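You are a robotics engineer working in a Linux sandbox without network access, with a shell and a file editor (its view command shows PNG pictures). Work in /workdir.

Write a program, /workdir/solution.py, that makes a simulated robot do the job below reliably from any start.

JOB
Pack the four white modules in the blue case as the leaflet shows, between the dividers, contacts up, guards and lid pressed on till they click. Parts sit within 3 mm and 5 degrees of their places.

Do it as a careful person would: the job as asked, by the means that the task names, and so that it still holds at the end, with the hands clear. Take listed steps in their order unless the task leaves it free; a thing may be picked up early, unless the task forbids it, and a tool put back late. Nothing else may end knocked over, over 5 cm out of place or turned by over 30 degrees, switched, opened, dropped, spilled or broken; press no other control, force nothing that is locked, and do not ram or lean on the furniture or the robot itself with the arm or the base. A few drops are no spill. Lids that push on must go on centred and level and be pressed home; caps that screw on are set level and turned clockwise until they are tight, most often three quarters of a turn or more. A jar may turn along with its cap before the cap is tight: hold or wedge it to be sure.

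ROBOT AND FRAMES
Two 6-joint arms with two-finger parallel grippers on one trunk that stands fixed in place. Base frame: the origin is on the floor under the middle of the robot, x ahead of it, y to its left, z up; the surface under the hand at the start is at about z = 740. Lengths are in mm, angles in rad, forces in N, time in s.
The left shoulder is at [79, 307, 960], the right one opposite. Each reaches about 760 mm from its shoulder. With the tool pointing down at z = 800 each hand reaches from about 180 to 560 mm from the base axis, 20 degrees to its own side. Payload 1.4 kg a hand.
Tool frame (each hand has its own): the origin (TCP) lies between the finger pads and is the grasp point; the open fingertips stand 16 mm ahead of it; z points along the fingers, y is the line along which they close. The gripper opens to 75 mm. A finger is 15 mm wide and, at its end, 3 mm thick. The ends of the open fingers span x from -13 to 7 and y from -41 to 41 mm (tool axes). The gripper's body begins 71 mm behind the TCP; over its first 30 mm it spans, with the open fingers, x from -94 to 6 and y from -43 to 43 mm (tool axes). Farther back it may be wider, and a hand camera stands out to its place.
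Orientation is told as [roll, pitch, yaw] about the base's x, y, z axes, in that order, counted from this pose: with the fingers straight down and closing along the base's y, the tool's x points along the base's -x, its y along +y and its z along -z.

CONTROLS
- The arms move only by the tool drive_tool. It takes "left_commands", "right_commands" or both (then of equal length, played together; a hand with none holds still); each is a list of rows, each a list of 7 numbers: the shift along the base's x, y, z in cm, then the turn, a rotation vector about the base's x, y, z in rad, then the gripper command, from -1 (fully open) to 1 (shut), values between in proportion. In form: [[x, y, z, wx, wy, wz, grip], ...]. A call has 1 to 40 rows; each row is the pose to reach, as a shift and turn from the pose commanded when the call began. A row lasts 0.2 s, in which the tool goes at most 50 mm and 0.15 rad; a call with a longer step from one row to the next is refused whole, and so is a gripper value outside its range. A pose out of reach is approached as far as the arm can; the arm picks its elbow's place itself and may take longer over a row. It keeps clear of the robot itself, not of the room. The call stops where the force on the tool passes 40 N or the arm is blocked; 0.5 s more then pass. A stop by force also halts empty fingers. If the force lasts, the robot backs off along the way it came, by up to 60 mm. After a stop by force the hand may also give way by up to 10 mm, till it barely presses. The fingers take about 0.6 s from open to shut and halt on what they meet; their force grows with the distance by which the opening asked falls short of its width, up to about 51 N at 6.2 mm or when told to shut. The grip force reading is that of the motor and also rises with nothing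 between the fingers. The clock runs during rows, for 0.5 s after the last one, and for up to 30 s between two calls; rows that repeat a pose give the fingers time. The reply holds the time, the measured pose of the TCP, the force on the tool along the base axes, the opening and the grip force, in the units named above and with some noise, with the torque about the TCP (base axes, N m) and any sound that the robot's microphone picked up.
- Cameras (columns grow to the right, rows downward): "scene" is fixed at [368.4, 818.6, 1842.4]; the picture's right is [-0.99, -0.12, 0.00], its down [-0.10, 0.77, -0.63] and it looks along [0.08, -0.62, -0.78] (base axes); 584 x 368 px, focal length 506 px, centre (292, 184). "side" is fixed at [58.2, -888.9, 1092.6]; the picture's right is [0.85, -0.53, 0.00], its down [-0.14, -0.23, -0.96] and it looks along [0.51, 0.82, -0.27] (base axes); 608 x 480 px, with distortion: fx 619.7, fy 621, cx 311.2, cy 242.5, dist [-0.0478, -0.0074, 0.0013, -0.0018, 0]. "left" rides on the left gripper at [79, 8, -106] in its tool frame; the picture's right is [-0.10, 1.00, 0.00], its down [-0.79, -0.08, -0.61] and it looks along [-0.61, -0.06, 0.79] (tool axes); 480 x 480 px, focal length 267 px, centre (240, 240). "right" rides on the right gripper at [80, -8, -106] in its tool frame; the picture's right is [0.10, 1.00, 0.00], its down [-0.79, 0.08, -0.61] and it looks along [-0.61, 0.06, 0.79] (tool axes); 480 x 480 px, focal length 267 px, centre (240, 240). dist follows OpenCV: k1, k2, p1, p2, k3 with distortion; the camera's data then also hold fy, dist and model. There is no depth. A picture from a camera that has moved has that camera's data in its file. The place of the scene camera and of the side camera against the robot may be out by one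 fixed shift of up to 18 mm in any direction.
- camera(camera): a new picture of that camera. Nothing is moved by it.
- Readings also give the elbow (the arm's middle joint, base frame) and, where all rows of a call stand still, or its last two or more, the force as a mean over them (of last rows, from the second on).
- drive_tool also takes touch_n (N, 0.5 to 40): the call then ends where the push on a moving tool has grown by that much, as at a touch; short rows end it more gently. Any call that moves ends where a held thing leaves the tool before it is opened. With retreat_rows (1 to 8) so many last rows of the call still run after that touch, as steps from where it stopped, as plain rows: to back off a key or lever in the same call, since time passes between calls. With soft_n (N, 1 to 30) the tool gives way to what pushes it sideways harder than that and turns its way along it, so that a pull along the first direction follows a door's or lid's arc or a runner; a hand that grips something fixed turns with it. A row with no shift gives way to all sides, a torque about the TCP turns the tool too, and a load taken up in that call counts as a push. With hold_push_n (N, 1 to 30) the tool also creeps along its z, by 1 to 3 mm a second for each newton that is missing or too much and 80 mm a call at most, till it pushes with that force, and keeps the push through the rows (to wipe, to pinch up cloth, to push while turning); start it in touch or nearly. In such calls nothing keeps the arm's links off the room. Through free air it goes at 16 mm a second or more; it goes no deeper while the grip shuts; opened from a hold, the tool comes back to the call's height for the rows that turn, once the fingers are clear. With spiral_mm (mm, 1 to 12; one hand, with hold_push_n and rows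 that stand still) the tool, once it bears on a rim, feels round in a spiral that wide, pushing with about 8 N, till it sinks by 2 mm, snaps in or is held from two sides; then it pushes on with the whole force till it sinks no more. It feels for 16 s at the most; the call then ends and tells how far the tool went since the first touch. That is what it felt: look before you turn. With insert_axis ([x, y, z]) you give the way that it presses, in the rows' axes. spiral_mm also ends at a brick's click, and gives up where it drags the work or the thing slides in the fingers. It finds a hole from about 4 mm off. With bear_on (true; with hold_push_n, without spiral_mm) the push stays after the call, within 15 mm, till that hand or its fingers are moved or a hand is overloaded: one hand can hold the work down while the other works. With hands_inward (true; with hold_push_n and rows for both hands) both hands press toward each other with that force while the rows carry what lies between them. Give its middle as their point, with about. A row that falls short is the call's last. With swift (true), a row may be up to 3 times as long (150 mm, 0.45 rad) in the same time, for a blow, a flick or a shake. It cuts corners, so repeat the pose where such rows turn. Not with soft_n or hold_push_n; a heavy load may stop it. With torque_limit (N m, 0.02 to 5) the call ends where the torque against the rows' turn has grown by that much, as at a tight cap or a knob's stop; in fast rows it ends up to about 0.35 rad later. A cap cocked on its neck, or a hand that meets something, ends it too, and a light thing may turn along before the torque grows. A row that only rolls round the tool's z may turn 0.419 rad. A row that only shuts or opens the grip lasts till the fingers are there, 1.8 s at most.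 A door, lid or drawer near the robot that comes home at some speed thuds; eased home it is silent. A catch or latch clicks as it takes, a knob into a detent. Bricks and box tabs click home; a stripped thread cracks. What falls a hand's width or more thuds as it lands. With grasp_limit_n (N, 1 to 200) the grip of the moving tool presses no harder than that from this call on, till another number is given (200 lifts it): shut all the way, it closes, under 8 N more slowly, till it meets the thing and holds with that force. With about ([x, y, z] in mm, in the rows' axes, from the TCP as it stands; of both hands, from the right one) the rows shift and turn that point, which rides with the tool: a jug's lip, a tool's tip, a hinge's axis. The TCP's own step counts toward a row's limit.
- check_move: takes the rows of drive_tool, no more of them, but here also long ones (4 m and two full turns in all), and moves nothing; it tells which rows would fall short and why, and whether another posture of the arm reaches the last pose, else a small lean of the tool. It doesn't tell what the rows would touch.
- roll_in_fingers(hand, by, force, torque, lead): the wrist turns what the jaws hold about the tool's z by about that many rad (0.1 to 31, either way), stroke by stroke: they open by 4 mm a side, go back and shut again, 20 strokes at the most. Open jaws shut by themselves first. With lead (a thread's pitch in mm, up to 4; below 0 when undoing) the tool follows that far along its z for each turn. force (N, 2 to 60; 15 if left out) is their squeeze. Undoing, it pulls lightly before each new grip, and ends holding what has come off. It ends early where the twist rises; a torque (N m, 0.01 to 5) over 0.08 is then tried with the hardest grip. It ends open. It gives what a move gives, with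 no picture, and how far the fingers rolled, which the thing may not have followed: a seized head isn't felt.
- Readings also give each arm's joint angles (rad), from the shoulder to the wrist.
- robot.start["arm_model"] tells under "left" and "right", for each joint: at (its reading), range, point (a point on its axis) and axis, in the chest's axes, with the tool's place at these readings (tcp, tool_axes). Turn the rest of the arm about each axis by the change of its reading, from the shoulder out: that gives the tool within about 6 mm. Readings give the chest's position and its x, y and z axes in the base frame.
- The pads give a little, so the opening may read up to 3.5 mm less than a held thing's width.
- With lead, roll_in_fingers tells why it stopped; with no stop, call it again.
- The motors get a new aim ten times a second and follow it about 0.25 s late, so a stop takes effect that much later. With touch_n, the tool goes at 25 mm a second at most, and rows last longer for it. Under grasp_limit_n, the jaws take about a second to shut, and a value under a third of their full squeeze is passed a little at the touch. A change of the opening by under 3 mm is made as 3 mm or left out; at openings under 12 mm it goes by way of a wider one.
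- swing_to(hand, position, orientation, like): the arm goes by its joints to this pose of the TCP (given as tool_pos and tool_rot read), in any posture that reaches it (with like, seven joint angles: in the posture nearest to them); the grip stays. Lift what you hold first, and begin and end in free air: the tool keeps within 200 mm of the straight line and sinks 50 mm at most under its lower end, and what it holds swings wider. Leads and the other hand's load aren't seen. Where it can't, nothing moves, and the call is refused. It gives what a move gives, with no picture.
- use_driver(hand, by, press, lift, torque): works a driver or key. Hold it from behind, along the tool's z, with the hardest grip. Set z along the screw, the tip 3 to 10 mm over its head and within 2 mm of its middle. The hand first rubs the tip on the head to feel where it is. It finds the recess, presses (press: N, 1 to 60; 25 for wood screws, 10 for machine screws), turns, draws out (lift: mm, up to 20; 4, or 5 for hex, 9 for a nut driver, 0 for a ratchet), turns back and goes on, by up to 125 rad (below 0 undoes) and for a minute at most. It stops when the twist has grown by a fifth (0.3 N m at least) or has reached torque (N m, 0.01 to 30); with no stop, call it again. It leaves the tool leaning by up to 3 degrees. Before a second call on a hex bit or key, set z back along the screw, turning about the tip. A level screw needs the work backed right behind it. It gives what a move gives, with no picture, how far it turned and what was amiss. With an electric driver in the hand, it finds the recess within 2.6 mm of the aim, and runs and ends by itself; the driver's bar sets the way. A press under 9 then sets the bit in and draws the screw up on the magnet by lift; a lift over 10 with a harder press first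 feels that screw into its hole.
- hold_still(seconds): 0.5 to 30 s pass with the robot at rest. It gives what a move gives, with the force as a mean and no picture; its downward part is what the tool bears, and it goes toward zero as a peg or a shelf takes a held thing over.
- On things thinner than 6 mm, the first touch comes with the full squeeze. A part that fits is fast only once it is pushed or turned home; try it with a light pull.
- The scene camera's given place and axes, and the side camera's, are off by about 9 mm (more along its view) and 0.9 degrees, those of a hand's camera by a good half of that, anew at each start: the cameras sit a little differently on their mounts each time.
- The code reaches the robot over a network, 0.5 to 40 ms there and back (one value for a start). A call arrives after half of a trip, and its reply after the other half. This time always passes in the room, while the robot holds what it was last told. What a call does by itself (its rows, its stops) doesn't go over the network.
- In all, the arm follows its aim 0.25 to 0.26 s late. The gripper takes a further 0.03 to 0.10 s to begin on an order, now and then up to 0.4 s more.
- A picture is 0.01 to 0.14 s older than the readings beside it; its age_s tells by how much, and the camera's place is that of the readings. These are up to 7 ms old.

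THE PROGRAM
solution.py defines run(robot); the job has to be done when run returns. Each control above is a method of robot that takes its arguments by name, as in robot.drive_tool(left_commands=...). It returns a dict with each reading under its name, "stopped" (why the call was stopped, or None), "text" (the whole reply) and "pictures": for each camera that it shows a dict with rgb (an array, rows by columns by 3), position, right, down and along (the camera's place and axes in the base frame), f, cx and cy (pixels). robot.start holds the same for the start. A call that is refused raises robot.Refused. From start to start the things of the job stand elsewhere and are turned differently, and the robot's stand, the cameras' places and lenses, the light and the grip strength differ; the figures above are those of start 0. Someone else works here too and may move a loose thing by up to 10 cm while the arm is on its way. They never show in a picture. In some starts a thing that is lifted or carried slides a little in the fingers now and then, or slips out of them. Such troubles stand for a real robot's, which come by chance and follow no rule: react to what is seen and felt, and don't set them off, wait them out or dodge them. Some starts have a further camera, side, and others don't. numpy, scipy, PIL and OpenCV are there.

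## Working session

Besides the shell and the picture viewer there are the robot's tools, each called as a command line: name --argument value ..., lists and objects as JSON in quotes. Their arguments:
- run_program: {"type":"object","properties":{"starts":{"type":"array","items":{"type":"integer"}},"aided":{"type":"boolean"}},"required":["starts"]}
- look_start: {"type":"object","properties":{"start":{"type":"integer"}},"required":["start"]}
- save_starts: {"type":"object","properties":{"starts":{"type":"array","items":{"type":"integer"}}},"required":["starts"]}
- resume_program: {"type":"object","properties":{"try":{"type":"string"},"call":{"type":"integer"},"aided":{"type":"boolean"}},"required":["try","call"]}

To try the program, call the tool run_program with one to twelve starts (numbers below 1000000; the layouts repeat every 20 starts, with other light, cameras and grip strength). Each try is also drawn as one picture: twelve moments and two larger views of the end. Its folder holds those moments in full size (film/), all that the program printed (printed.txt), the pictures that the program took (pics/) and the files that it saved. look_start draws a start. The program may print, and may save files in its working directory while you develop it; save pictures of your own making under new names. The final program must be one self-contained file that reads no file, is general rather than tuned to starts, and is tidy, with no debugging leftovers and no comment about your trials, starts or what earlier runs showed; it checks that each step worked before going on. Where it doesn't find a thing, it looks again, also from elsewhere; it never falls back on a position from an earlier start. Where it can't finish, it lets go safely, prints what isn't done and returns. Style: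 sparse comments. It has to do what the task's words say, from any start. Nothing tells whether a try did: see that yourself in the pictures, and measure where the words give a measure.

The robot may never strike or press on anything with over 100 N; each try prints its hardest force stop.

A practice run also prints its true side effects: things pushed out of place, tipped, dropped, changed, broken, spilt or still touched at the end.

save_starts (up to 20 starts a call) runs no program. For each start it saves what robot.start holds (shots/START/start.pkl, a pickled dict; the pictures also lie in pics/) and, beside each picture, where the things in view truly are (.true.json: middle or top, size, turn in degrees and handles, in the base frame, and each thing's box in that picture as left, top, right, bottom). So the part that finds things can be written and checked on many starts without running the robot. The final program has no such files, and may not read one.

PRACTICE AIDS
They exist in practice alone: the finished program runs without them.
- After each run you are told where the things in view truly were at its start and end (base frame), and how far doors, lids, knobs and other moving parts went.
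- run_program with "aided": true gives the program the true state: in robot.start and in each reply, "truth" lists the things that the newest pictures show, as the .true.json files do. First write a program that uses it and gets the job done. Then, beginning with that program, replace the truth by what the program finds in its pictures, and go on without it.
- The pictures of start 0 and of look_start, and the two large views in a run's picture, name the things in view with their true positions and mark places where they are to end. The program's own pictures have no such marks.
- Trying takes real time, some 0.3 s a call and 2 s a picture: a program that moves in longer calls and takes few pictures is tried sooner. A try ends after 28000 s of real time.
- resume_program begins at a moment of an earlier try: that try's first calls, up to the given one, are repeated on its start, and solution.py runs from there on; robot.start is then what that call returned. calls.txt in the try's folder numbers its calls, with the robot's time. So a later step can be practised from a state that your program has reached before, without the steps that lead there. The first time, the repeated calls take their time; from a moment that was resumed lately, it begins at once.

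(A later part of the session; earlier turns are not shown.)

```bash
cd /workdir && cat src/a_math.py src/b_shapes.py src/d_arm.py
```

```text
"""Packs four modules in the transit case: dividers, modules, guards, lid."""
import collections
import contextlib
import functools
import itertools
import re

import cv2
import numpy as np
from scipy.linalg import block_diag
from scipy.spatial import ConvexHull
from scipy.spatial.transform import Rotation

TABLE = 740.0
DOWN = np.diag([-1.0, 1.0, -1.0])
norm = np.linalg.norm


class Mishap(Exception):
    """A step did not go as it should."""


class Lost(Mishap):
    """A thing is nowhere to be seen."""


def turn(vector):
    return cv2.Rodrigues(np.array(vector, float))[0]


def turn_vector(matrix):
    return Rotation.from_matrix(matrix).as_rotvec()


def pose(position=(0, 0, 0), axes=np.eye(3)):
    out = np.eye(4)
    out[:3, :3], out[:3, 3] = axes, position
    return out


def flat_pose(x, y, yaw, z=TABLE):
    return pose((x, y, z), turn((0, 0, yaw)))


def above(t, height):
    return pose((0, 0, height)) @ t


def twist(v):
    return pose(v[:3], turn(v[3:]))


def untwist(t):
    return np.r_[t[:3, 3], turn_vector(t[:3, :3])]


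def inv(t):
    return pose(-t[:3, :3].T @ t[:3, 3], t[:3, :3].T)


def adjoint(t):
    axes = t[:3, :3]
    return np.block([[axes, np.cross(t[:3, 3], axes.T).T], [np.zeros((3, 3)), axes]])


def apply(t, points):
    return np.asarray(points, float) @ t[:3, :3].T + t[:3, 3]


def yaw_of(t):
    return np.arctan2(t[1, 0], t[0, 0])


def wrap(angle, period=2 * np.pi):
    return (angle + period / 2) % period - period / 2
GREEN, BLUE, RED, YELLOW, WHITE, GREY, BLACK, BROWN, HAND = range(9)


def box(x, y, z):
    """Corners of a box; a single number stands for a span about zero."""
    spans = [(-s, s) if np.isscalar(s) else s for s in (x, y, z)]
    return np.array(list(itertools.product(*spans)), float)


def both(solids, axis):
    flip = np.where(np.arange(3) == axis, -1, 1)
    return solids + [(corners * flip, colour) for corners, colour in solids]


class Shape:
    """Convex solids of one colour each, with points spread along their edges."""

    def __init__(self, name, solids, spacing=2.5):
        faces, points, tangents = [], [], []
        for corners, _ in solids:
            planes = ConvexHull(corners).equations
            planes = planes[np.unique(planes.round(4) + 0.0, axis=0, return_index=True)[1]]
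            faces.append(planes)
            on = np.abs(corners @ planes[:, :3].T + planes[:, 3]) < 1e-3
            for i, j in itertools.combinations(range(len(corners)), 2):
                edge = corners[j] - corners[i]
                length = norm(edge)
                if (on[i] & on[j]).sum() > 1 and length > 2.9:
                    count = max(1, int((length - 1.5) / spacing))
                    places = 0.5 + (np.arange(count) - (count - 1) / 2) * spacing / length
                    points.extend(corners[i] + places[:, None] * edge)
                    tangents.extend([edge / length] * count)
        most = max(map(len, faces))
        self.name, self.solids = name, solids
        self.planes = np.array([np.vstack([f] + [f[:1]] * (most - len(f))) for f in faces], np.float32)
        self.colours = np.array([colour for _, colour in solids])
        self.corners = np.vstack([corners for corners, _ in solids])
        depth = np.einsum('spk,nk->nsp', self.planes[..., :3], points) + self.planes[..., 3]
        exposed = (depth.max(2) > -0.1).all(1)
        self.points, self.tangents = np.array(points)[exposed], np.array(tangents)[exposed]
        low, high = self.corners.min(0), self.corners.max(0)
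        self.centre, self.half, self.height = (low + high) / 2, (high - low) / 2, high[2]
        self.box = box(*zip(low, high))
        self.radius = norm(self.corners - self.centre, axis=1).max()

    def cast(self, origin, rays):
        """Depth, colour and surface normal where rays from one origin first meet the shape."""
        depth, colour, normal = np.full(len(rays), np.inf), np.zeros(len(rays), int), np.zeros((len(rays), 3))
        near = np.flatnonzero(norm(np.cross(rays, self.centre - origin), axis=1) < self.radius * norm(rays, axis=1))
        if not len(near):
            return depth, colour, normal
        slope = np.einsum('spk,nk->pns', self.planes[..., :3], rays[near].astype(np.float32)) + 1e-9
        t = -(self.planes[..., :3] @ origin + self.planes[..., 3]).T[:, None].astype(np.float32) / slope
        entries = np.where(slope < 0, t, -np.inf)
        enter, leave = entries.max(0), np.where(slope > 0, t, np.inf).min(0)
        enter[(enter >= leave) | (enter < 0)] = np.inf
        solid, rows = enter.argmin(1), np.arange(len(near))
        depth[near], colour[near] = enter[rows, solid], self.colours[solid]
        normal[near] = self.planes[solid, entries[:, rows, solid].argmax(0), :3]
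        return depth, colour, normal

    def distance(self, points):
        """How far points lie outside the shape's box; below zero inside."""
        beyond = np.abs(points - self.centre) - self.half
        return norm(np.maximum(beyond, 0), axis=-1) + np.minimum(beyond.max(-1), 0)


# Each shape stands on z = 0 with its long side along x.
CASE = Shape('case', [(box(106, 53.4, (0, 3)), BLUE)] + both([
    (box(106, (50.4, 53.4), (0, 46.8)), BLUE), (box(110, (52, 57.5), (34.6, 36)), BLUE),
    (box(50, (52, 53.5), (8.6, 25.4)), YELLOW)], 1) + both([
        (box((103, 106), 53.4, (0, 46.8)), BLUE), (box((105, 110), 57.5, (34.6, 36)), BLUE),
        *((box((97.5, 104), y, (0, 46.8)), BLUE) for y in (12.4, (16.4, 51), (-51, -16.4)))], 0))
LONG = Shape('long divider', [(box(2.3, 1.55, (0, 22)), GREY)] + both([(box((2.1, 102), 1.55, (0, 44.6)), GREY)], 0))
CROSS = Shape('cross divider', [(box(49.6, 1.55, (22.2, 44.6)), YELLOW), (box(12.5, 1.55, (0, 22.4)), YELLOW)]
              + both([(box((16.55, 49.6), 1.55, (0, 22.4)), YELLOW)], 0))
MODULE = Shape('module', [(np.vstack([box(47, 14.85, (0, 63.9)), box(45.65, 16.2, (1.35, 62.55))]), WHITE)] + [
    (box((x - 2.35, x + 2.35), 7.4, (63, 64.1)), BROWN) for x in np.arange(-2, 3) * 10.1])
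GUARD = Shape('guard', [(box(28, 19.2, (11.2, 12.9)), RED)] + both([(box(28, (16.2, 19.2), (0, 11.5)), RED)], 1))
LID = Shape('lid', [(box(109.5, 57, (0, 40.4)), BLUE),
                    (np.vstack([box(34.4, 7.7, (57.6, 64.1)), box(34.4, 4.8, (54.7, 67))]), BLACK)] + both([
                        (box((26, 35.4), 7.4, (39, 56)), BLACK), (box((45.7, 100.5), 23.1, (39, 40.5)), WHITE)], 0))
RACK = Shape('rack', [(box(60, 70, (0, 5.2)), GREY)] + [
    (box(39.3, (y + low, y + low + 5.85), (4, 19.8)), BLACK) for y in (-45, 0, 45) for low in (-7.9, 2.05)])
RACK_SLOTS = [(CROSS, pose((0, -45, 8))), (LONG, pose((0, 0, 8))), (LONG, pose((0, 45, 8)))]
FINGERTIP = 16.0


@functools.cache
def hand_shape(opening):
    """The gripper in its tool frame; each finger section is (z, far edge, inner face, outer face)."""
    sections = [(FINGERTIP, -6, 0, 2), (-11, -28, 0, 8), (-45, -56, 2, 22), (-71, -94, 4, 30)]
    rings = [box((far, 6.5), (opening / 2 + inner, opening / 2 + outer), (z, z))[::2]
             for z, far, inner, outer in sections]
    finger = [(np.vstack(rings[k:k + 2]), HAND) for k in range(3)]
    body = [(box((-94, 6), max(54, opening / 2 + 30), (-105, -61)), HAND), (box((-88, -12), 32, (-200, -105)), HAND),
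            (box((82, 112), 24, (-140, -110)), HAND)]
    return Shape('hand', both(finger, 1) + body, spacing=5)
JOINTS = [0, 1, 3, 4, 5, 6]
MASSES = np.array([1.5, 1.0, 0.5, 0.4, 0.8])
USUAL_LOAD = np.array([0, 10, 5, 0, 0, 0])
LAG = np.array([5, 24, 11, 16, 16, 14]) * 1e-3
STRETCHED = 0.85  # With a straighter elbow the joints stray from what a tool pose asks of them.
BACKLASH = np.array([2.0, 0.5, 0.5, 1.0, 2.0, 1.2]) * 1e-3


class Linkage:
    """Geometry of one arm, set out with all joints at zero."""

    def __init__(self, start, side):
        model, hand = start['arm_model'][side], 1 if side == 'left' else -1
        self.limits = np.array(model['range'])[JOINTS] + (0.07, -0.07)
        self.limits[2, 0] = 0.5
        self.base = np.round(np.add(start['chest position'], model['point'][0]))
        outline = np.cumsum([0, 41 + 20j, 264, 245 - 60j, 74, 0])
        self.points = self.base + np.c_[outline.imag, np.zeros(6), outline.real]
        self.axes = np.array([(0, 0, -hand), (0, 1, 0), (0, 1, 0), (0, 1, 0), (-hand, 0, 0), (0, 1, 0)], float)
        self.wrist = np.array([-44, 0, -166.3])
        self.tip = pose(self.points[5], turn((hand * np.pi / 2, 0, 0))) @ pose(-self.wrist)
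        self.shoulder, self.links = self.base[2] + outline[1], np.diff(outline[1:5])

    def chain(self, q):
        """Tool pose, and each joint's point and axis."""
        t, points, axes = np.eye(4), [], []
        for point, axis, angle in zip(self.points, self.axes, q):
            points.append(apply(t, point))
            axes.append(t[:3, :3] @ axis)
            r = turn(axis * angle)
            t = t @ pose(point - r @ point, r)
        return t @ self.tip, np.array(points), np.array(axes)

    def allows(self, q, margin=0.0):
        return (q > self.limits[:, 0] + margin).all() and (q < self.limits[:, 1] - margin).all()

    def solve(self, tool, margin=0.0):
        """Joint angles for a tool pose, elbow up; None where it is out of reach."""
        wrist = apply(tool, self.wrist) - (self.base[0], self.base[1], 0)
        heading = np.arctan2(wrist[1], wrist[0])
        axes = turn((0, 0, -heading)) @ tool[:3, :3]
        pitch = np.arctan2(axes[0, 2], axes[2, 2]) % (2 * np.pi)
        upper, fore, last = self.links
        span = wrist[2] + 1j * np.hypot(*wrist[:2]) - self.shoulder - last * np.exp(1j * pitch)
        cos = (abs(span) ** 2 - abs(upper) ** 2 - abs(fore) ** 2) / (2 * abs(upper) * abs(fore))
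        if abs(cos) > 1:
            return None
        elbow = np.arccos(cos) - np.angle(fore / upper)
        shoulder = np.angle(span / (upper + fore * np.exp(1j * elbow)))
        swing = np.arccos(np.clip(axes[1, 2] * self.tip[1, 2], -1, 1))
        rest = (turn((0, pitch, 0)) @ turn(self.axes[4] * swing)).T @ axes @ self.tip[:3, :3].T
        roll = np.arctan2(rest[0, 2], rest[0, 0]) * self.axes[5, 1]
        q = np.array([heading * self.axes[0, 2], shoulder, elbow, pitch - shoulder - elbow, swing, roll])
        return q if self.allows(q, margin) else None

    def slopes(self, q, point):
        """Motion of a point that rides with the tool, and the tool's turn, for each joint."""
        _, points, axes = self.chain(q)
        return np.vstack([np.cross(axes, point - points).T, axes.T])

    def load(self, q):
        """Torque of the arm's own weight about each joint, N m."""
        tool, points, axes = self.chain(q)
        centres = np.vstack([(points[1:3] + points[2:4]) / 2, points[3:5], apply(tool, (-30, 0, -100))])
        borne = np.triu(np.ones((6, 5)), -1) * MASSES
        levers = borne @ centres - borne.sum(1)[:, None] * points
        return 9.81e-3 * (levers[:, 0] * axes[:, 1] - levers[:, 1] * axes[:, 0])


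class Drive:
    """Moves an arm by its joints, and learns how far each of them trails its command."""

    def __init__(self, robot, side):
        self.robot, self.side, self.linkage = robot, side, Linkage(robot.start, side)
        self.grip, self.slack, self.other, self.adrift, self.clicks = -1.0, np.zeros(6), None, True, 0
        self.q = np.array(robot.start[side + '_joint angles'])[JOINTS]
        self.read(robot.start)
        self.command = self.q.copy()
        self.trail = np.c_[np.zeros(6), LAG, np.zeros(6), np.zeros(6)]
        self.doubt = np.array([np.diag(np.array([0.004, 0.3 * lag, 0.001, 0.001]) ** 2) for lag in LAG])
        self.kick = np.zeros((6, 2))

    def read(self, reply):
        """Takes the joint angles that agree best with their own readings and with that of the tool."""
        side = self.side
        q = np.array(reply[side + '_joint angles'])[JOINTS]
        tool, scale = self.linkage.chain(q)[0], np.repeat([0.12, 1e-3], 3)
        axes = Rotation.from_euler('xyz', reply[side + '_tool_rot']).as_matrix() @ DOWN
        error = np.r_[reply[side + '_tool_pos'] - tool[:3, 3], turn_vector(axes @ tool[:3, :3].T)] / scale
        slopes = self.linkage.slopes(q, tool[:3, 3]) / scale[:, None]
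        q = q + np.linalg.solve(slopes.T @ slopes + np.eye(6) / 3e-4 ** 2, slopes.T @ error)
        self.slack = np.clip(self.slack - (q - self.q), -BACKLASH, BACKLASH)
        self.q, self.width, self.squeeze = q, reply[side + '_gripper_width'], reply[side + '_finger_force']

    def call(self, control, **details):
        try:
            reply = getattr(self.robot, control)(**details)
        except self.robot.Refused as refusal:
            self.adrift = True
            raise Mishap(f'a move of the {self.side} arm was refused') from refusal
        self.read(reply)
        self.other.read(reply)
        self.reply = reply
        self.clicks += len(re.findall('snap|click', ' '.join(re.findall('heard.*', reply['text']))))
        if reply['stopped'] or 'out of reach' in reply['text']:
            self.command, self.adrift = self.q.copy(), True
            self.other.adrift |= bool(reply['stopped'])
            raise Mishap(f'the {self.side} arm did not get to its aim')

    def features(self, q, ways):
        load = self.linkage.load(q) - USUAL_LOAD
        return np.c_[np.ones(6), ways, load, ways * load * (0, 1, 1, 0, 0, 0)]

    def lead(self, q, ways):
        """Command that leaves the joints at q when they arrive moving these ways (0: at rest)."""
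        return q + (self.features(q, ways) * self.trail).sum(1)

    def anchor(self):
        """Commands the present pose outright, so that the steps which follow start from a known command."""
        self.command, self.adrift = self.q.copy(), False
        tool = self.linkage.chain(self.command)[0]
        angles = Rotation.from_matrix(tool[:3, :3] @ DOWN).as_euler('xyz')
        self.call('swing_to', hand=self.side, position=tool[:3, 3].tolist(), orientation=angles.tolist(),
                  like=np.insert(self.command, 2, 0).tolist())

    def play(self, commands, grip=None, **options):
        self.grip = self.grip if grip is None else grip
        rows, pending = [(self.command, self.linkage.chain(self.command)[0])], list(commands)
        while pending:
            (before, last), tool = rows[-1], self.linkage.chain(pending[0])[0]
            step = untwist(inv(last) @ tool)
            excess = max(norm(step[:3]) / 46, norm(step[3:]) / 0.14, np.abs(pending[0] - before).max() / 0.14)
            if excess > 1:
                pending.insert(0, before + (pending[0] - before) / np.ceil(excess))
            else:
                rows.append((pending.pop(0), tool))
        origin = rows.pop(0)[1]
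        for first in range(0, len(rows), 40):
            part = [[*((t[:3, 3] - origin[:3, 3]) / 10).tolist(), *turn_vector(t[:3, :3] @ origin[:3, :3].T).tolist(),
                     float(self.grip)] for _, t in rows[first:first + 40]]
            self.command, origin = rows[first + len(part) - 1]
            self.call('drive_tool', **{self.side + '_commands': part}, **options)

    def follow(self, path, free=True):
        """Runs through joint poses; in free air the landing refines what is known of the friction."""
        path = np.array([self.q, *path])
        steps = np.diff(path, axis=0)
        ways, run, commands = np.zeros(6), np.zeros(6), []
        for k, step in enumerate(steps):
            ahead = path[min(k + 3, len(steps))] - path[k]
            now = np.where(np.abs(ahead) > 0.002, np.sign(np.where(np.abs(step) > 0.002, step, ahead)), ways)
            if (now != ways).any():
                commands.append(self.lead(path[k], now))
            run = np.where(now == ways, run, 0) + np.abs(step)
            ways = now
            commands.append(self.lead(path[k + 1], ways))
        self.play(commands + commands[-1:])
        if free and not self.adrift and self.q[2] > STRETCHED:
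            features = self.features(self.q, ways)
            surprise = self.command - self.lead(self.q, ways)
            self.doubt[:, 0, 0] += (0.001 * np.minimum(np.abs(steps).sum(), 1)) ** 2
            for j in np.flatnonzero((run > 0.015) & ((self.q - path[0]) * ways > 0.005) & (np.abs(surprise) < 0.04)):
                gain = self.doubt[j] @ features[j] / (features[j] @ self.doubt[j] @ features[j] + 0.002 ** 2)
                self.trail[j] += gain * surprise[j]
                self.doubt[j] -= np.outer(gain, features[j] @ self.doubt[j])

    def nudge(self, change, rest):
        """Small steps of single joints: a short pulse beyond their friction. The others keep their rest."""
        ways, before = np.sign(change), self.q
        rest = np.where(ways, self.lead(before, np.zeros(6)), rest)
        rows, sides = np.arange(6), (ways > 0).astype(int)
        friction = self.lead(before, ways) - self.lead(before, np.zeros(6))
        self.play([rest, rest + 1.25 * friction + ways * self.kick[rows, sides] + 1.4 * change, rest + change])
        short = np.abs(change) - (self.q - before) * ways
        self.kick[rows, sides] += np.where(ways, np.clip(1.2 * short, -0.25 * LAG, 0.3 * LAG), 0)
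        self.kick = np.clip(self.kick, -0.7 * LAG[:, None], 2.5 * LAG[:, None])
```

```bash
cd /workdir && cat src/e_filter.py src/f_hand.py
```

```text
STATES = 150
LYING = np.array([40, 40, 0.3, 0.002, 0.002, 0.5])
SHIFTED = np.array([3, 3, 0.1, 0.001, 0.001, 0.03])
SLID = np.array([1.5, 0.5, 1.5, 0.008, 0.03, 0.008])
SEATED = np.array([0.8, 0.5, 1.0, 0.012, 0.012, 0.01])


class Filter:
    """Kalman filter over the errors of the arms, of their cameras and of all that they see."""

    def __init__(self):
        self.doubt, self.members, self.used = np.zeros((STATES, STATES)), [], 0

    def enrol(self, member, count):
        self.members.append(member)
        self.used += count
        return np.arange(self.used - count, self.used)

    def loosen(self, slots, spread, keep=1.0):
        self.doubt[slots] *= keep
        self.doubt[:, slots] *= keep
        self.doubt[slots, slots] += np.square(spread)

    def relate(self, camera, thing):
        """Pose of a thing in the camera's frame, its slopes and the least error of a fit."""
        (eye, eye_slopes), (t, slopes) = camera.locate(), thing.locate()
        seen = inv(eye) @ t
        return seen, adjoint(inv(t)) @ (slopes - eye_slopes), self.floor(seen, thing)

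    @staticmethod
    def floor(seen, thing):
        """What a fit gets wrong however many edges it has: mostly its depth and its tilt against the line of sight."""
        if not isinstance(thing, Thing):
            return np.zeros((6, 6))
        sight = inv(seen)[:3, 3] - thing.shape.centre
        distance, size = norm(sight), thing.shape.radius
        along = np.outer(sight, sight) / distance ** 2
        blur = 0.1 + distance / 1500
        floor = np.zeros((6, 6))
        floor[:3, :3] = blur ** 2 * (np.eye(3) + (2 * distance / size) ** 2 * along)
        floor[3:, 3:] = (blur / size) ** 2 * (np.eye(3) + 8 * (np.eye(3) - along))
        shift = adjoint(pose(thing.shape.centre))
        return shift @ floor @ shift.T

    def weigh(self, camera, thing, fit):
        expected, slopes, floor = self.relate(camera, thing)
        doubt = slopes @ self.doubt @ slopes.T + floor
        evidence = fit.information @ untwist(inv(expected) @ fit.pose) + fit.pull
        return slopes, doubt, evidence, np.linalg.inv(np.eye(6) + fit.information @ doubt)

    def surprise(self, camera, thing, fit):
        _, doubt, evidence, damping = self.weigh(camera, thing, fit)
        return damping @ evidence @ doubt @ damping @ evidence

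    def update(self, camera, thing, fit):
        slopes, _, evidence, damping = self.weigh(camera, thing, fit)
        gain = self.doubt @ slopes.T @ damping
        self.doubt -= gain @ fit.information @ slopes @ self.doubt
        self.doubt = (self.doubt + self.doubt.T) / 2
        change = gain @ evidence
        for member in self.members:
            member.correct(change[member.slots])


class Thing:
    """Something with a pose on the bench, on another thing or in a hand."""

    def __init__(self, filter_, shape):
        self.filter, self.shape, self.slots = filter_, shape, filter_.enrol(self, 6)
        self.parent, self.local, self.known, self.sightings = None, np.eye(4), False, 0

    def put(self, parent, local, spread):
        self.parent, self.local, self.known = parent, local, True
        self.filter.loosen(self.slots, spread, keep=0)

    def loosen(self, spread):
        self.filter.loosen(self.slots, spread)

    def correct(self, change):
        self.local = self.local @ twist(change)

    def locate(self):
        t, slopes = self.parent.locate() if self.parent else (np.eye(4), np.zeros((6, STATES)))
        t = t @ self.local
        slopes[:, self.slots] = adjoint(t)
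        return t, slopes

    @property
    def pose(self):
        return self.parent.pose @ self.local if self.parent else self.local

    @property
    def root(self):
        """The thing on the bench or in a hand that this one moves with."""
        return self.parent.root if isinstance(self.parent, Thing) else self

    @property
    def stray(self):
        """How far it may have moved unseen."""
        return SHIFTED if self.parent is None else SLID if self.root is self else 0.3 * SEATED


class Arm(Drive):
    """A drive whose true pose is learnt from its camera: joint offsets, sag and a share that comes and goes."""

    def __init__(self, robot, side, filter_):
        super().__init__(robot, side)
        self.filter, self.slots, self.errors = filter_, filter_.enrol(self, 18), np.zeros((3, 6))
        filter_.loosen(self.slots, np.r_[np.full(6, 0.04), 0, np.full(4, 0.003), 0, np.full(6, 0.002)])
        self.seen_at = self.q
        picture = robot.start['pictures'][side]
        axes = Rotation.from_matrix(np.array([picture[way] for way in ('right', 'down', 'along')]).T).as_matrix()
        self.camera = Thing(filter_, None)
        self.camera.put(self, inv(self.pose) @ pose(picture['position'], axes), np.repeat([4.5, 0.008], 3))

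    def correct(self, change):
        self.errors += change.reshape(3, 6)

    def bias(self, q):
        return self.errors[0] + self.errors[1] * (self.linkage.load(q) - USUAL_LOAD) + self.errors[2] + self.slack

    def tool(self, q):
        return self.linkage.chain(q + self.bias(q))[0]

    @property
    def pose(self):
        return self.tool(self.q)

    def locate(self):
        t, points, axes = self.linkage.chain(self.q + self.bias(self.q))
        slopes, joints = np.zeros((6, STATES)), np.vstack([np.cross(points, axes).T, axes.T])
        slopes[:, self.slots] = np.hstack([joints, joints * (self.linkage.load(self.q) - USUAL_LOAD), joints])
        return t, slopes

    def age(self):
        """The passing share of the errors fades as the arm moves."""
        keep = np.exp(-np.abs(self.q - self.seen_at).sum() / 0.8)
        self.errors[2] *= keep
        self.filter.loosen(self.slots[12:], np.full(6, 0.002 * np.sqrt(1 - keep ** 2)), keep)
        self.seen_at = self.q

    def solve(self, tool, margin=0.0):
        q = self.linkage.solve(tool, margin=-0.2)
        if q is None:
            return None
        q = q - self.bias(q)
        return q if self.linkage.allows(q, margin) else None
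SAFE = TABLE + 95
LINK = 50
SHOULDER = np.eye(6)[1]
STIFFNESS = np.array([80, 80, 80, 10, 10, 10]) * 1e3
HAND_BALLS = np.array([(-44, 0, -88, 75), (-48, 0, -150, 55), (97, 0, -125, 36), (-15, 0, -35, 55), (0, 0, 0, 42)])


def tool_pose(position, yaw=0.0, lean=0.0):
    return pose(position, turn((0, 0, yaw)) @ turn((0, -lean, 0)) @ DOWN)


def gap(balls, others):
    """Least room between two sets of balls; the arms' links have to keep further apart than the rest."""
    room = norm(balls[:, None, :3] - others[:, :3], axis=2) - balls[:, None, 3] - others[:, 3]
    return (room - 75 * np.outer(balls[:, 3] == LINK, others[:, 3] == LINK)).min()


class Hand(Arm):
    """An arm's moves, with whatever it holds."""

    def __init__(self, robot, side, filter_):
        super().__init__(robot, side, filter_)
        self.held = None
        self.home = self.linkage.solve(tool_pose((250, 1.2 * self.linkage.base[1], 960)))

    def holds(self):
        width = HOLDS[self.held.shape].width
        return max(width - 4, 0.4 * width) < self.width < width + 11

    def cargo(self):
        return apply(self.held.local, self.held.shape.box) if self.held else np.zeros((1, 3))

    def lowest(self, q):
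        return apply(self.tool(q), np.vstack([hand_shape(75).corners, self.cargo()]))[:, 2].min()

    def balls(self, q):
        tool, joints, _ = self.linkage.chain(q + self.bias(q))
        links = np.vstack([np.linspace(joints[k], joints[k + 1], 5) for k in (1, 2, 3)])
        return np.vstack([np.c_[links, np.full(len(links), LINK)], np.c_[apply(tool, HAND_BALLS[:, :3]), HAND_BALLS[:, 3]],
                          np.c_[apply(tool, self.cargo()), np.full(len(self.cargo()), 10)]])

    def lever(self, q):
        """Drop of the tool for each radian of the shoulder."""
        return -self.linkage.slopes(q, self.linkage.chain(q)[0][:3, 3])[2, 1]

    def upward(self, q, height):
        """Joint poses straight up from q; where the reach ends, the shoulder alone lifts on."""
        tool, path, count = self.tool(q), [q], max(1, int(np.ceil(height / 10)))
        for k in range(1, count + 1):
            step = self.solve(above(tool, height * k / count), -0.03)
            path.append(path[-1] - SHOULDER * height / count / self.lever(path[-1]) if step is None else step)
        return path

    def on_arc(self, tool, height):
        """The pose from which the shoulder alone lowers the tool by that height to this one."""
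        q = self.reach(tool)
        return self.tool(q - SHOULDER * height / self.lever(q))

    def reach(self, tool):
        q = self.solve(tool)
        if q is None:
            raise Mishap(f'the {self.side} arm cannot reach its aim')
        return q

    def raised(self, q):
        for _ in range(2):
            q = q - SHOULDER * max(0, SAFE - self.lowest(q)) / self.lever(q)
        return q

    def route(self, goal):
        """Up, across at a safe height and down."""
        up, down = (self.upward(q, SAFE - self.lowest(q)) if self.lowest(q) < SAFE - 3 else [q] for q in (self.q, goal))
        span = down[-1] - up[-1]
        count = int(np.ceil(np.abs(span * (1, 1, 1, 0.7, 0.7, 0.7)).max() / (0.05 if self.held else 0.07))) + 1
        shares = (1 - np.cos(np.pi * np.arange(1, count + 1) / count)) / 2
        return up[1:] + [self.raised(up[-1] + share * span) for share in shares] + down[-2::-1]

    def travel(self, goal):
        path = self.route(goal)
        self.make_room(path)
        self.follow(path)

    def make_room(self, path):
        other = self.other
        balls = other.balls(other.q)
        if np.abs(other.q - other.home).max() > 0.2 and min(gap(self.balls(q), balls) for q in path) < 10:
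            other.follow(other.route(other.home))

    def go(self, tool, height=0, free=True):
        """To a tool pose or so far over it: in a line if that is near, else over everything."""
        goal = self.upward(self.reach(tool), height)[-1]
        tool = self.tool(goal)
        shift = tool[:3, 3] - self.pose[:3, 3]
        if norm(shift[:2]) > 30 or norm(turn_vector(tool[:3, :3] @ self.pose[:3, :3].T)) > 0.25:
            return self.travel(goal)
        path = np.linspace(self.q, goal, int(norm(shift) / 8) + 3)[1:]
        places = np.linspace(self.pose[:3, 3], tool[:3, 3], len(path) + 1)[1:]
        line = [self.solve(pose(place, self.tool(q)[:3, :3])) for place, q in zip(places, path)]
        self.follow([q for q in line[:-1] if q is not None] + [goal], free=free)

    def rise(self, height):
        self.follow(self.upward(self.q, height)[1:], free=False)

    def open_to(self, opening):
        self.play([self.command] * 2, grip=float(np.clip(1 - opening / 37.5, -1, 1)))

    def close(self, force):
        for _ in range(4):
            before = self.width
            self.play([self.command] * 2, grip=1.0, grasp_limit_n=force)
            if abs(self.width - before) < 1:
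                return

    def align(self, aim, point, tolerance, clear=-9.0):
        """Nudges the wrist till the shoulder's arc leads a point of the tool down to where the aim has it."""
        joints, rest = [1, 3, 4, 5], self.lead(self.q, np.zeros(6))
        for _ in range(7):
            here, lever = apply(self.pose, point), self.lever(self.q)
            slopes = self.linkage.slopes(self.q + self.bias(self.q), here)[[0, 1, 2, 5]][:, joints]
            error = np.r_[apply(aim, point) - here, turn_vector(aim[:3, :3] @ self.pose[:3, :3].T)[2]]
            change = np.zeros(6)
            change[joints] = np.linalg.solve(slopes, error)
            if change[1] * lever < clear:
                change = SHOULDER * (change[1] - (clear + 2) / lever)
            else:
                change *= np.abs(change) * (0, 0, 0, 280, 200, 100) > tolerance
            if not change.any():
                return
            self.nudge(np.clip(change, -0.03, 0.03), rest)
            rest = self.command

    def sink(self, height, point, force=3.0):
        """Lowers a point of the tool by the shoulder alone; False if it meets more than that force."""
        command = np.where(SHOULDER, self.lead(self.q, SHOULDER) - 0.008, self.lead(self.q, np.zeros(6)))
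        for _ in range(8):
            short, lever = apply(self.pose, point)[2] - height, self.lever(self.q)
            room = force * lever / STIFFNESS[1] + self.lead(self.q, SHOULDER)[1] - command[1]
            if short < 0.6 or room < 0.002:
                break
            steps = np.linspace(command, command + SHOULDER * min(max(short / lever, 0.003), room), 3)
            command = steps[-1]
            self.play(steps)
        return apply(self.pose, point)[2] - height < 1.5

    def level(self, height, point):
        rest = self.lead(self.q, np.zeros(6))
        for _ in range(5):
            over = apply(self.pose, point)[2] - height
            if abs(over) < 0.8:
                return
            self.nudge(SHOULDER * over / self.lever(self.q), rest)

    def bear(self, q, ways, force, point):
        """Goes to q, with what more it takes for a point of the tool to exert this force."""
        slopes = self.linkage.slopes(q, apply(self.linkage.chain(q)[0], point))
        command = self.lead(q, ways) + force @ slopes[:3] / STIFFNESS
        self.play([*np.linspace(self.command, command, 4)[1:], command])

    def push(self, force, point):
        self.bear(self.q, np.array([0, 1, 1, 0, 0, 0]), np.array([0, 0, -force]), point)

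    def feed(self, tool, height, point, forces, tolerance=0.8):
        """Moves straight up or down to that height over a tool pose, trying the next force wherever it sticks."""
        base, level, forces = self.solve(tool, -0.06), apply(tool, point)[2], list(forces)
        way = np.sign(level + height - apply(self.pose, point)[2])
        while base is not None:
            now = apply(self.pose, point)[2] - level
            if way * (height - now) < tolerance or not forces:
                return way * (height - now) < tolerance
            step = min(way * (height - now), 14)
            here, there = (self.upward(base, now + way * part)[-1] for part in (0, step))
            self.bear(there, np.sign(there - here) * (np.abs(there - here) > 2e-4 * step), forces[0], point)
            if way * (apply(self.pose, point)[2] - level - now) < 0.5 * step:
                forces.pop(0)
        return False

    def pinch(self):
        """Takes a plate lightly, and not so deep that it stands much askew between the fingers."""
        for again in (True, True, True, False):
            self.close(12)
            deep = self.width > 4.6
            if not again or self.squeeze < 17 and not deep:
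                return
            self.open_to(14)
            self.level(apply(self.pose, TIP)[2] + 1.3 * deep, TIP)

    def draw_out(self, force):
        """Lifts a plate from its slot; a push sideways eases the cant that tilted fingers give it."""
        closing, start, effort = self.pose[:3, 1], self.pose[2, 3], 0
        aside = closing * (1, 1, 0) * np.clip(10 * closing[2], -1, 1)
        while self.pose[2, 3] < start + 15:
            if effort == 10 or not self.holds():
                return False
            before, pull = self.pose[2, 3], (0.3 + effort % 5 / 2) * aside + (0, 0, 4 + effort / 4)
            turning = pull @ self.linkage.slopes(self.q, apply(self.pose, TIP))[:3]
            with contextlib.suppress(Mishap):
                if self.adrift or effort == 5:
                    self.anchor()
                self.bear(self.q, np.sign(turning) * (np.abs(turning) > 100), pull, TIP)
            effort = effort + 1 if self.pose[2, 3] < before + 3 else effort - min(effort % 5, 2)
        self.relax()
        self.close(force)
        return True

    def relax(self):
        self.play(np.linspace(self.command, self.lead(self.q, np.zeros(6)), 4)[1:])
```

```bash
cd /workdir && cat src/g_world.py src/h_plans.py; cat dev/build.py dev/rec.py dev/fake.py
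```

```text
Hint = collections.namedtuple('Hint', 'pose information pull')


class World:
    """The things of the job and what the hand cameras tell about them."""

    def __init__(self, robot):
        self.robot, self.filter = robot, Filter()
        self.hands = self.left, self.right = [Hand(robot, side, self.filter) for side in ('left', 'right')]
        self.left.other, self.right.other = self.right, self.left
        shapes = [CASE, LID, RACK, CROSS, LONG, LONG] + [MODULE] * 4 + [GUARD] * 4
        self.things = [Thing(self.filter, shape) for shape in shapes]
        self.case, self.lid, self.rack = self.things[:3]
        self.front, self.ends = None, [0, 0]
        for divider, (_, local) in zip(self.things[3:6], RACK_SLOTS):
            divider.put(self.rack, local, np.array([2, 0.3, 0.3, 0.02, 0.003, 0.005]))

    def known(self, but=()):
        return [thing for thing in self.things if thing.root.known and thing not in but]

    def family(self, root):
        return [thing for thing in self.things if thing.root is root]

    def lose(self, thing):
        thing.put(None, flat_pose(*thing.pose[:2, 3], yaw_of(thing.pose)), LYING)
        thing.known = False

    def snap(self, hand):
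        for each in self.hands:
            each.age()
        view = View(self.robot.camera(camera=hand.side)['pictures'][hand.side], hand.camera.pose)
        view.hand = hand
        return view

    def scene(self, view, but=()):
        """Shapes in the camera's frame."""
        view.camera = view.hand.camera.pose
        items = [(hand_shape(round(hand.width)), hand.pose) for hand in self.hands]
        items += [(thing.shape, thing.pose) for thing in self.known(but)]
        return [(shape, inv(view.camera) @ t) for shape, t in items]

    def fit(self, view, things, widen):
        guesses, slopes, floors = zip(*(self.filter.relate(view.hand.camera, thing) for thing in things))
        doubt, slopes = 2 * self.filter.doubt, np.vstack(slopes)
        for thing in things:
            doubt[thing.slots, thing.slots] += (thing.stray * (widen if thing.root is thing else 1)) ** 2
        items = [(thing.shape, guess) for thing, guess in zip(things, guesses)]
        return fit_together(view, items, slopes @ doubt @ slopes.T + block_diag(*floors), self.scene(view, things))

    def measure(self, view, roots, least=0.6):
        """Fits these things and all that they hold. For each: True if it is there, False if not, None if hidden."""
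        things, best = [thing for root in roots for thing in self.family(root)], -1
        for widen in (1, 4):
            trial = self.fit(view, things, widen)
            if share(trial) > best:
                fits, best, stretch = dict(zip(things, trial)), share(trial), widen
            groups = {root: [fits[thing] for thing in self.family(root)] for root in roots}
            if all(share(group) > 0.75 or sum(fit.expected for fit in group) < 20 for group in groups.values()):
                break
        verdicts, camera = {}, view.hand.camera
        for thing, fit in fits.items():
            group = groups[thing.root]
            judged = group if thing.root is thing else [fit]
            enough = sum(each.expected for each in judged) >= 20
            verdicts[thing] = bool(min(share(group), share(judged)) >= least) if enough else None
        good = [thing for thing, fit in fits.items() if verdicts[thing] and share([fit]) > 0.5]
        for root in {thing.root for thing in good if self.filter.surprise(camera, thing, fits[thing]) > 22}:
            root.loosen(2 * stretch * root.stray)
        for thing in sorted(good, key=lambda thing: -fits[thing].hits):
            if self.filter.surprise(camera, thing, fits[thing]) < 40:
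                self.filter.update(camera, thing, fits[thing])
                thing.sightings += 1
        return verdicts

    def find_fingers(self, hand, views):
        fit = TipFit(views, inv(hand.camera.local), hand.width)
        if fit.found:
            self.filter.update(hand.camera, hand, fit)
        return fit.found

    def find_front(self, view):
        """The bench's near edge, where its green ends."""
        grid = np.stack(np.meshgrid(np.arange(120, 450, 3.0), np.arange(-200, 200, 10.0), TABLE), -1)[:, :, 0]
        pixels = view.project(apply(inv(view.hand.camera.pose), grid))
        seen = view.inside(pixels)
        green = ((view.likeness(view.sample(pixels), GREEN) > 0.4) & seen).sum(0) > 0.4 * seen.sum(0)
        edges = np.flatnonzero(green[1:] & ~green[:-1] & (seen.sum(0)[:-1] > 12))
        if len(edges):
            self.front = grid[0, edges[0] + 1, 0]

    def find_ends(self, view):
        """How far the bench's green is seen to reach to either side."""
        grid = np.stack(np.meshgrid(np.arange(250, 560, 5.0), np.arange(-800, 800, 5.0), TABLE), -1)[:, :, 0]
        pixels = view.project(apply(inv(view.camera), grid))
        green = (view.likeness(view.sample(pixels), GREEN) > 0.4) & view.inside(pixels)
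        _, labels, stats, _ = cv2.connectedComponentsWithStats(green.astype(np.uint8))
        if green.sum() > 500:
            rows = grid[(labels == 1 + stats[1:, 4].argmax()).sum(1) > 20, 0, 1]
            self.ends = [rows.min(initial=self.ends[0]), rows.max(initial=self.ends[1])]

    def study(self, view, shapes=(CASE, RACK, LID, GUARD, MODULE)):
        """Checks the things that lie on the bench, and looks for those whose place is not known."""
        loose = [thing for thing in self.things if thing.shape in shapes and thing.parent is None]
        if any(thing.known for thing in loose):
            verdicts = self.measure(view, [thing for thing in loose if thing.known])
            for thing in loose:
                thing.known = thing.known and (verdicts[thing] is not False or thing is self.rack)
        for shape in shapes:
            missing = [thing for thing in loose if thing.shape is shape and not thing.known]
            if not missing:
                continue
            whole = Shape(shape.name, [(apply(inv(missing[0].pose) @ part.pose, corners), colour)
                                       for part in self.family(missing[0]) for corners, colour in part.shape.solids])
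            for t in Finder(view, whole, [np.eye(4)], self.scene(view)).guesses():
                thing = min(missing, key=lambda thing: norm(thing.pose[:3, 3] - t[:3, 3]))
                if self.adopt(view, thing, t):
                    missing.remove(thing)
                if not missing:
                    break

    def adopt(self, view, thing, t):
        """Takes a thing to lie at this pose if its edges bear that out."""
        camera, before = view.hand.camera, thing.local
        if thing is not self.rack and abs(wrap(yaw_of(t) - yaw_of(before))) > np.pi / 2:
            t = t @ HALF_TURN
        thing.put(None, t, LYING)
        self.filter.update(camera, thing, Hint(inv(camera.pose) @ t, np.diag([0.04, 0.04, 0, 0, 0, 400]), np.zeros(6)))
        thing.sightings = 0
        if not self.measure(view, [thing], least=0.77)[thing]:
            thing.local, thing.known = before, False
        return thing.known
HALF_TURN = flat_pose(0, 0, np.pi, 0)
HALVES = np.eye(4), HALF_TURN
TIP = np.array([0, 0, FINGERTIP])
Plan = collections.namedtuple('Plan', 'hand thing grasp grip goal')
# Leans and tilts of the fingers in degrees, the most upright first.
LEANING = [(lean, 0) for lean in (0, 8, -8, 16, -16, 24, -24, 32)]
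TILTING = sorted(((lean, tilt) for lean, _ in LEANING for tilt in range(-22, 23, 2)),
                 key=lambda slant: slant[0] ** 2 + 8 * slant[1] ** 2)
# Entries are the heights over its seat at which a part has to find its way in.
Hold = collections.namedtuple('Hold', 'width depth force slants entries')
HOLDS = {LONG: Hold(3.1, 11, 60, TILTING, (43,)), CROSS: Hold(3.1, 11, 60, TILTING, (44, 23)),
         MODULE: Hold(32.4, 14, 30, LEANING, (45,)), GUARD: Hold(38.4, 9.5, 28, LEANING, (11.5,)),
         LID: Hold(15.4, 19, 60, LEANING[:5], (34, 11)), CASE: Hold(3.0, 8, 40, (), ())}


def grip_pose(tip, yaw, lean, tilt=0.0):
    """Tool pose with the fingertips' lowest corner at the height of tip, leaning about the closing line."""
    axes = turn((0, 0, yaw)) @ turn((tilt, 0, 0)) @ turn((0, -lean, 0)) @ DOWN
    return pose(np.add(tip, (0, 0, 5 * abs(np.sin(lean)))), axes) @ pose(-TIP)


def clearance(points, tools, things):
    """Least distance of points that ride with the tool from these things."""
    cloud = np.vstack([apply(tool, points) for tool in tools])
    return min([thing.shape.distance(apply(inv(thing.pose), cloud)).min() for thing in things] + [99.0])


def approach(hand, tool, straight):
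    """Tool poses over this one, if the arm can come straight down that far with some room in its joints."""
    ends = [hand.solve(above(tool, height), 0.04) for height in (0, straight)]
    if any(q is None for q in ends):
        return None
    return [hand.tool(q) for q in hand.upward(ends[0], 60)[::2]]


def plan_carry(world, things, goals, slants):
    """The most upright grip by which one of these things can be taken to one of the goals."""
    shape = things[0].shape
    hold = HOLDS[shape]
    fingers = hand_shape(round(hold.width + 22)).points
    for least in (8, 2):
        for (lean, tilt), yaw, thing, hand in itertools.product(np.radians(slants), (0, np.pi), things, world.hands):
            # Tilted fingers wedge a plate in its slot, the more the deeper they hold it.
            tip = (0, 0, shape.height - hold.depth + (thing.parent is world.rack) * min(32 * abs(tilt), 4.7))
            grasp, grip = grip_pose(tip, yaw, lean, tilt), grip_pose(tip, yaw, lean)
            tools, others = approach(hand, thing.pose @ grasp, 14), world.known([thing])
            if tools is None or clearance(fingers, tools, others) < least:
                continue
            for goal in goals:
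                inside = thing.shape.distance(goal[:3, 3] - world.case.pose[:3, 3]) < 70
                tools = approach(hand, goal @ grip, max(hold.entries) + 14)
                if tools and clearance(fingers, tools, [t for t in others if not inside or t.parent is None
                                                        and t is not world.case]) > least:
                    return Plan(hand, thing, grasp, grip, goal)
    return None


def footprint(thing):
    x, y = thing.shape.half[:2]
    corners = np.array([(x, y, 0), (-x, y, 0), (-x, -y, 0), (x, -y, 0), (x, y, 0)])
    return apply(thing.pose, np.vstack([np.linspace(a, b, int(norm(b - a) / 12) + 2)
                                        for a, b in itertools.pairwise(corners)]))[:, :2]


def passing(shape, places, points):
    """Least distance of points from a shape's footprint at each place (x, y, yaw)."""
    offset = (points @ (1, 1j) - (places[..., :2] @ (1, 1j))[..., None]) * np.exp(-1j * places[..., 2:])
    return np.maximum(np.abs(offset.real) - shape.half[0], np.abs(offset.imag) - shape.half[1]).min(-1)


def plan_slide(world, thing, goals, grips, opening):
    """A way along the bench to one of the goals (x, y, yaw, cost), a grip for it, and what has to make room."""
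    shape, start = thing.shape, np.r_[thing.pose[:2, 3], yaw_of(thing.pose)]
    goals = np.array(goals, float)
    goals[:, 2] = start[2] + wrap(goals[:, 2] - start[2], np.pi)
    bends = np.array(list(itertools.product((0, -45, 45, -80), (0, -45, 45, -110, 110), (0, -0.5, 0.5))))
    routes, costs = [], []
    for goal, bend in itertools.product(goals, bends):
        via = (start + goal[:3]) / 2 + bend * (1, 1, goal[2] - start[2])
        routes.append(np.vstack([np.linspace(start, via, 8), np.linspace(via, goal[:3], 8)[1:]]))
        costs.append(goal[3] + 0.002 * norm(bend[:2]) + 0.05 * abs(bend[2]))
    routes, costs = np.array(routes), np.array(costs)
    depth = np.abs(np.cos(routes[..., 2])) * shape.half[0] + np.abs(np.sin(routes[..., 2])) * shape.half[1]
    far = routes[..., 0] + depth
    costs[(far.max(1) > far[:, 0] + 5) | ((routes[..., 0] - depth).min(1) < world.front - 20)] = np.inf
    others, blocks = [other for other in world.known([thing]) if other.parent in (None, world.rack)], []
    for other in others:
        distance, small = passing(shape, routes, footprint(other)), other.shape in (GUARD, MODULE)
        blocks.append((distance.min(1) < min(18, distance[0, 0] - 3)) | (distance[:, -1] < (45 if small else 12)))
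        costs[blocks[-1]] += 1 if small else np.inf
    fingers = hand_shape(opening).points
    for k in np.argsort(costs)[:min(40, np.isfinite(costs).sum())]:
        blockers = [other for other, block in zip(others, blocks) if block[k]]
        for grip, hand in itertools.product(grips, world.hands[::-1]):
            tools = [flat_pose(*place) @ grip for place in routes[k]]
            if all(approach(hand, tool, 14) for tool in (tools[0], tools[-1], *tools[2:-1:3])):
                tools += approach(hand, tools[0], 14)
                if clearance(fingers, tools, [other for other in others if other not in blockers]) > 8:
                    return Plan(hand, thing, grip, grip, routes[k]), blockers
    raise Mishap(f'there is no way to bring the {shape.name} within reach')


def free_spots(world, thing, route=None):
    """Poses on the bench with room round them, near the arm on the thing's side."""
    side = 1 if thing.pose[1, 3] > world.case.pose[1, 3] else -1
    spots = np.array(list(itertools.product(np.arange(world.front + 50, 500, 20), side * np.arange(150, 700, 20))))
    spots = spots[(spots[:, 1] > world.ends[0] + 75) & (spots[:, 1] < world.ends[1] - 75)]
    places = np.c_[spots, np.arctan2(spots[:, 1] - 300 * side, spots[:, 0] - 60)]
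    room = np.min([passing(thing.shape, places, footprint(other)) for other in world.known([thing])], axis=0)
    if route is not None:
        room = np.minimum(room, [passing(CASE, route, spot[None]).min() - thing.shape.half[0] for spot in spots])
    cost = np.maximum(65 - room, 0) + 0.02 * norm(spots - (360, 260 * side), axis=1)
    return [flat_pose(*places[k]) @ half for k in np.argsort(cost)[:12] if room[k] > 25 for half in HALVES]


def plan_watch(hand, target, balls):
    """Joint angles from which this hand's camera sees the target from the side, clear of the other arm."""
    heading = np.arctan2(*(target - hand.linkage.base)[1::-1])
    options = itertools.product((270, 310, 350, 400), np.arange(-1.0, 1.01, 0.2), (0.45, 0.6, 0.75), (0, 0.5, -0.5, 1, -1))
    for distance, bearing, height, roll in sorted(
            options, key=lambda o: o[0] / 60 + abs(o[1]) + 2 * abs(o[2] - 0.6) + 0.4 * abs(o[3])):
        way = turn((0, 0, heading + bearing)) @ turn((0, height, 0))[:, 0]
        axes = turn(way * roll) @ tool_pose(0, heading + bearing, 1.3 - height)[:3, :3]
        q = hand.solve(pose(target - distance * way, axes) @ pose(-hand.camera.local[:3, 3]), 0.1)
        if q is None or hand.lowest(q) < SAFE:
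            continue
        own = hand.balls(q)
        if gap(own[15:], np.r_[hand.linkage.base[:2], 990, 70][None]) < 10:
            continue
        if gap(own, balls) > 15 and (own[:, 0] - own[:, 3])[np.abs(own[:, 1]) < 230].min(initial=999) > 110:
            return q
    return None


import sys,glob
parts=[open(f).read().strip('\n') for f in sorted(glob.glob('/workdir/src/*.py')) if len(sys.argv)<3 or f.split('/')[-1][0] in sys.argv[2]]
if len(sys.argv)>1 and sys.argv[1]!='-': parts+=[open(f'/workdir/dev/{n}').read() for n in sys.argv[1].split(',')]
open('/workdir/solution.py','w').write('\n\n\n'.join(parts).rstrip('\n')+'\n')
import pickle,time,traceback
LOG=[];SNAPS=[];NOTES=open('notes.txt','w');FITS=[]
def fmt(a):
    if isinstance(a,np.ndarray): return np.array2string(a,precision=2,suppress_small=True,max_line_width=250).replace('\n','')
    if isinstance(a,float): return '%.2f'%a
    if isinstance(a,(list,tuple)): return '['+' '.join(map(fmt,a))+']'
    if isinstance(a,Thing): return a.shape.name
    return str(a)
def note(*a):
    print(len(LOG),*map(fmt,a),file=NOTES,flush=True)
class Rec:
    def __init__(s,r): s.r=r;s.Refused=r.Refused;s.start=r.start;s.n=0;s.f=open('log.pkl','wb');pickle.dump(r.start,s.f)
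    def __getattr__(s,name):
        def call(**k):
            rep=getattr(s.r,name)(**k);e=dict(rep)
            if 'pictures' in e: e['pictures']={c:{**p,'rgb':cv2.imencode('.png',p['rgb'])[1]} for c,p in e['pictures'].items()}
            LOG.append(name);pickle.dump((name,k,e),s.f);s.f.flush()
            t=rep.get('text','')
            if rep.get('stopped'): note('STOPPED',rep['stopped'])
            for l in t.split('\n'):
                if any(w in l.lower() for w in('sound','heard','click','thud','slip','out of reach')): note('TEXT',l[:200])
            return rep
        return call
_fit=World.fit
def fit(s,view,*a):
    F=_fit(s,view,*a);FITS.append((view.call,view,F));del FITS[:-60];return F
World.fit=fit
_snap=World.snap
def snap(s,h):
    v=_snap(s,h);v.call=len(LOG);T=s.things;ref=lambda p:None if p is None else T.index(p) if p in T else p.side
    if SNAPS: pickle.dump((v.call,h.side,dict(doubt=s.filter.doubt[:s.filter.used,:s.filter.used].astype('f8'),front=s.front,things=[(ref(t.parent),t.local,t.known,t.sightings) for t in T],
        hands=[{**{k:getattr(h,k) for k in('q','errors','slack','width','seen_at')},'cam':h.camera.local,'held':ref(h.held)} for h in s.hands])),SNAPS[0]);SNAPS[0].flush()
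    return v
World.snap=snap
_measure=World.measure
def measure(s,view,roots,**k):
    V=_measure(s,view,roots,**k);F=max([f[2] for f in FITS[-2:] if f[1] is view and len(f[2])==len(V)],key=share)
    bad=['%s%d/%d'%(t.shape.name[:2],f.hits,f.expected) for (t,v),f in zip(V.items(),F) if v is False and t.root is t]
    if bad: note('  miss',view.call,view.hand.side[0],*bad,k.get('least',''))
    return V
World.measure=measure
_run=run
def run(robot):
    t=time.time();SNAPS.append(open('states.pkl','wb'))
    try: _run(Rec(robot))
    except Exception: note(traceback.format_exc()[-900:]);print(traceback.format_exc()[-200:])
    note('real',time.time()-t,'cpu',time.process_time())
# kinematic dry run of planner on true layouts (no vision)
exec(open('/workdir/dev/lib.py').read())
NAMES={'case':'transit case','lid':'case lid','module':'white module','guard':'contact guard','long divider':'long divider','cross divider':'cross divider'}
def note(*a):
    if a[0]=='down': return
    if a[0]=='MISHAP': raise AssertionError(a[1])
    if VERB and a[0].isupper(): print('  ',*[np.round(x,2).tolist() if isinstance(x,np.ndarray) else x.shape.name if isinstance(x,Thing) else [y.shape.name for y in x] if isinstance(x,list) else x for x in a])
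VERB='-v' in sys.argv
def follow(self,path,free=True,**o):
    for q in path:
        STAT['gap']=min(STAT['gap'],gap(self.balls(q),self.other.balls(self.other.q)))
    self.q=np.array(path[-1]);STAT['rows']+=len(path);return True
Hand.follow=follow;Hand.play=lambda s,*a,**k:True;Hand.align=lambda s,*a,**k:True;Hand.feed=lambda s,t,h,*a,**k:(setattr(s,"q",s.upward(s.solve(t,-.06),h)[-1]),True)[1]
def sink(s,h,p,force=3):
    if s.held and s.held.shape in(GUARD,MODULE) and h<TABLE: h=TABLE
    s.q=s.q+SHOULDER*(apply(s.pose,p)[2]-h)/s.lever(s.q);return True
Hand.sink=sink;Hand.holds=lambda s:True;Hand.reply=collections.defaultdict(int);Hand.anchor=lambda s:setattr(s,'adrift',False)
Hand.draw_out=lambda s,f:(s.rise(16),True)[1];Hand.level=Hand.pinch=lambda *a:None;Hand.push=lambda s,*a:setattr(s,'clicks',1)
Job.look=lambda s,*a,**k:collections.defaultdict(lambda:True);Job.snap=lambda s,h:None;Job.study=lambda s,*a:None;Job.survey=lambda s:None
for nm in('set_aside','drag','post_watcher'):
    def w(old,nm):
        def f(*a,**k): STAT[nm]=STAT.get(nm,0)+1;assert STAT[nm]<30;return old(*a,**k)
        return f
    setattr(Job,nm,w(getattr(Job,nm),nm))
_pc=plan_carry
def plan_carry(w,t,*a,**k):
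    p=_pc(w,t,*a,**k)
    if p: r=p.grasp[:3,2];STAT['leans'].append('%s%s%d/%d'%(t[0].shape.name[0],p.hand.side[0].upper(),np.degrees(np.arcsin(abs(r[0])))+.5,np.degrees(np.arcsin(abs(r[1])))+.5))
    return p
_pw=plan_watch
def plan_watch(*a):
    q=_pw(*a);STAT['blind']=STAT.get('blind',0)+(q is None);return q
print=(lambda p:lambda *a,**k:None if str(a[0]).startswith('The case') else p(*a,**k))(print)
def setup(s):
    class R: start=pickle.load(open(f'/workdir/shots/{s}/start.pkl','rb'))
    J=Job(R);L=layout(s)
    for t in J.things:
        if t.shape in(RACK,LONG,CROSS): continue
        u=[u for u in L if u['name']==NAMES[t.shape.name]]
        if not u: print('missing',t.shape.name);continue
        L.remove(u[0]);t.put(None,flat_pose(*u[0]['centre'][:2],np.radians(u[0]['yaw'])),SHIFTED)
    c=[u for u in L if u['name']=='cross divider'][0]['centre'];J.rack.put(None,flat_pose(c[0]+45,c[1],-np.pi/2),SHIFTED);J.front=c[0]-240;J.ends=[c[1]-840,c[1]+330]
    if '-r' in sys.argv:
        g=np.random.default_rng();W=pose((*g.normal(0,7,2),0),turn((0,0,g.normal(0,.02))))
        for t in J.things:
            if t.parent is None: t.local=W@t.local@flat_pose(*g.normal(0,2,2),g.normal(0,.02),0)
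        J.front+=W[0,3]+g.normal(0,3)
    for h in J.hands: h.q=h.home;h.adrift=False
    J.calibrate=lambda:None
    return J
if __name__=='__main__':
  for s in [int(a) for a in sys.argv[1:] if a[0]!='-'] or range(20):
    STAT=dict(gap=999,rows=0,leans=[]);J=setup(s);t0=time.time()
    try: J.work();r='ok'
    except (Mishap,AssertionError) as e: r=repr(e)
    print(s,r,'gap %.0f aside %d drag %d blind %d %.0fs'%(STAT['gap'],STAT.get('set_aside',0),STAT.get('drag',0),STAT.get('blind',0),time.time()-t0),' '.join(l for l in STAT['leans'] if not l.endswith('L0/0') and not l.endswith('R0/0')),flush=True)
```

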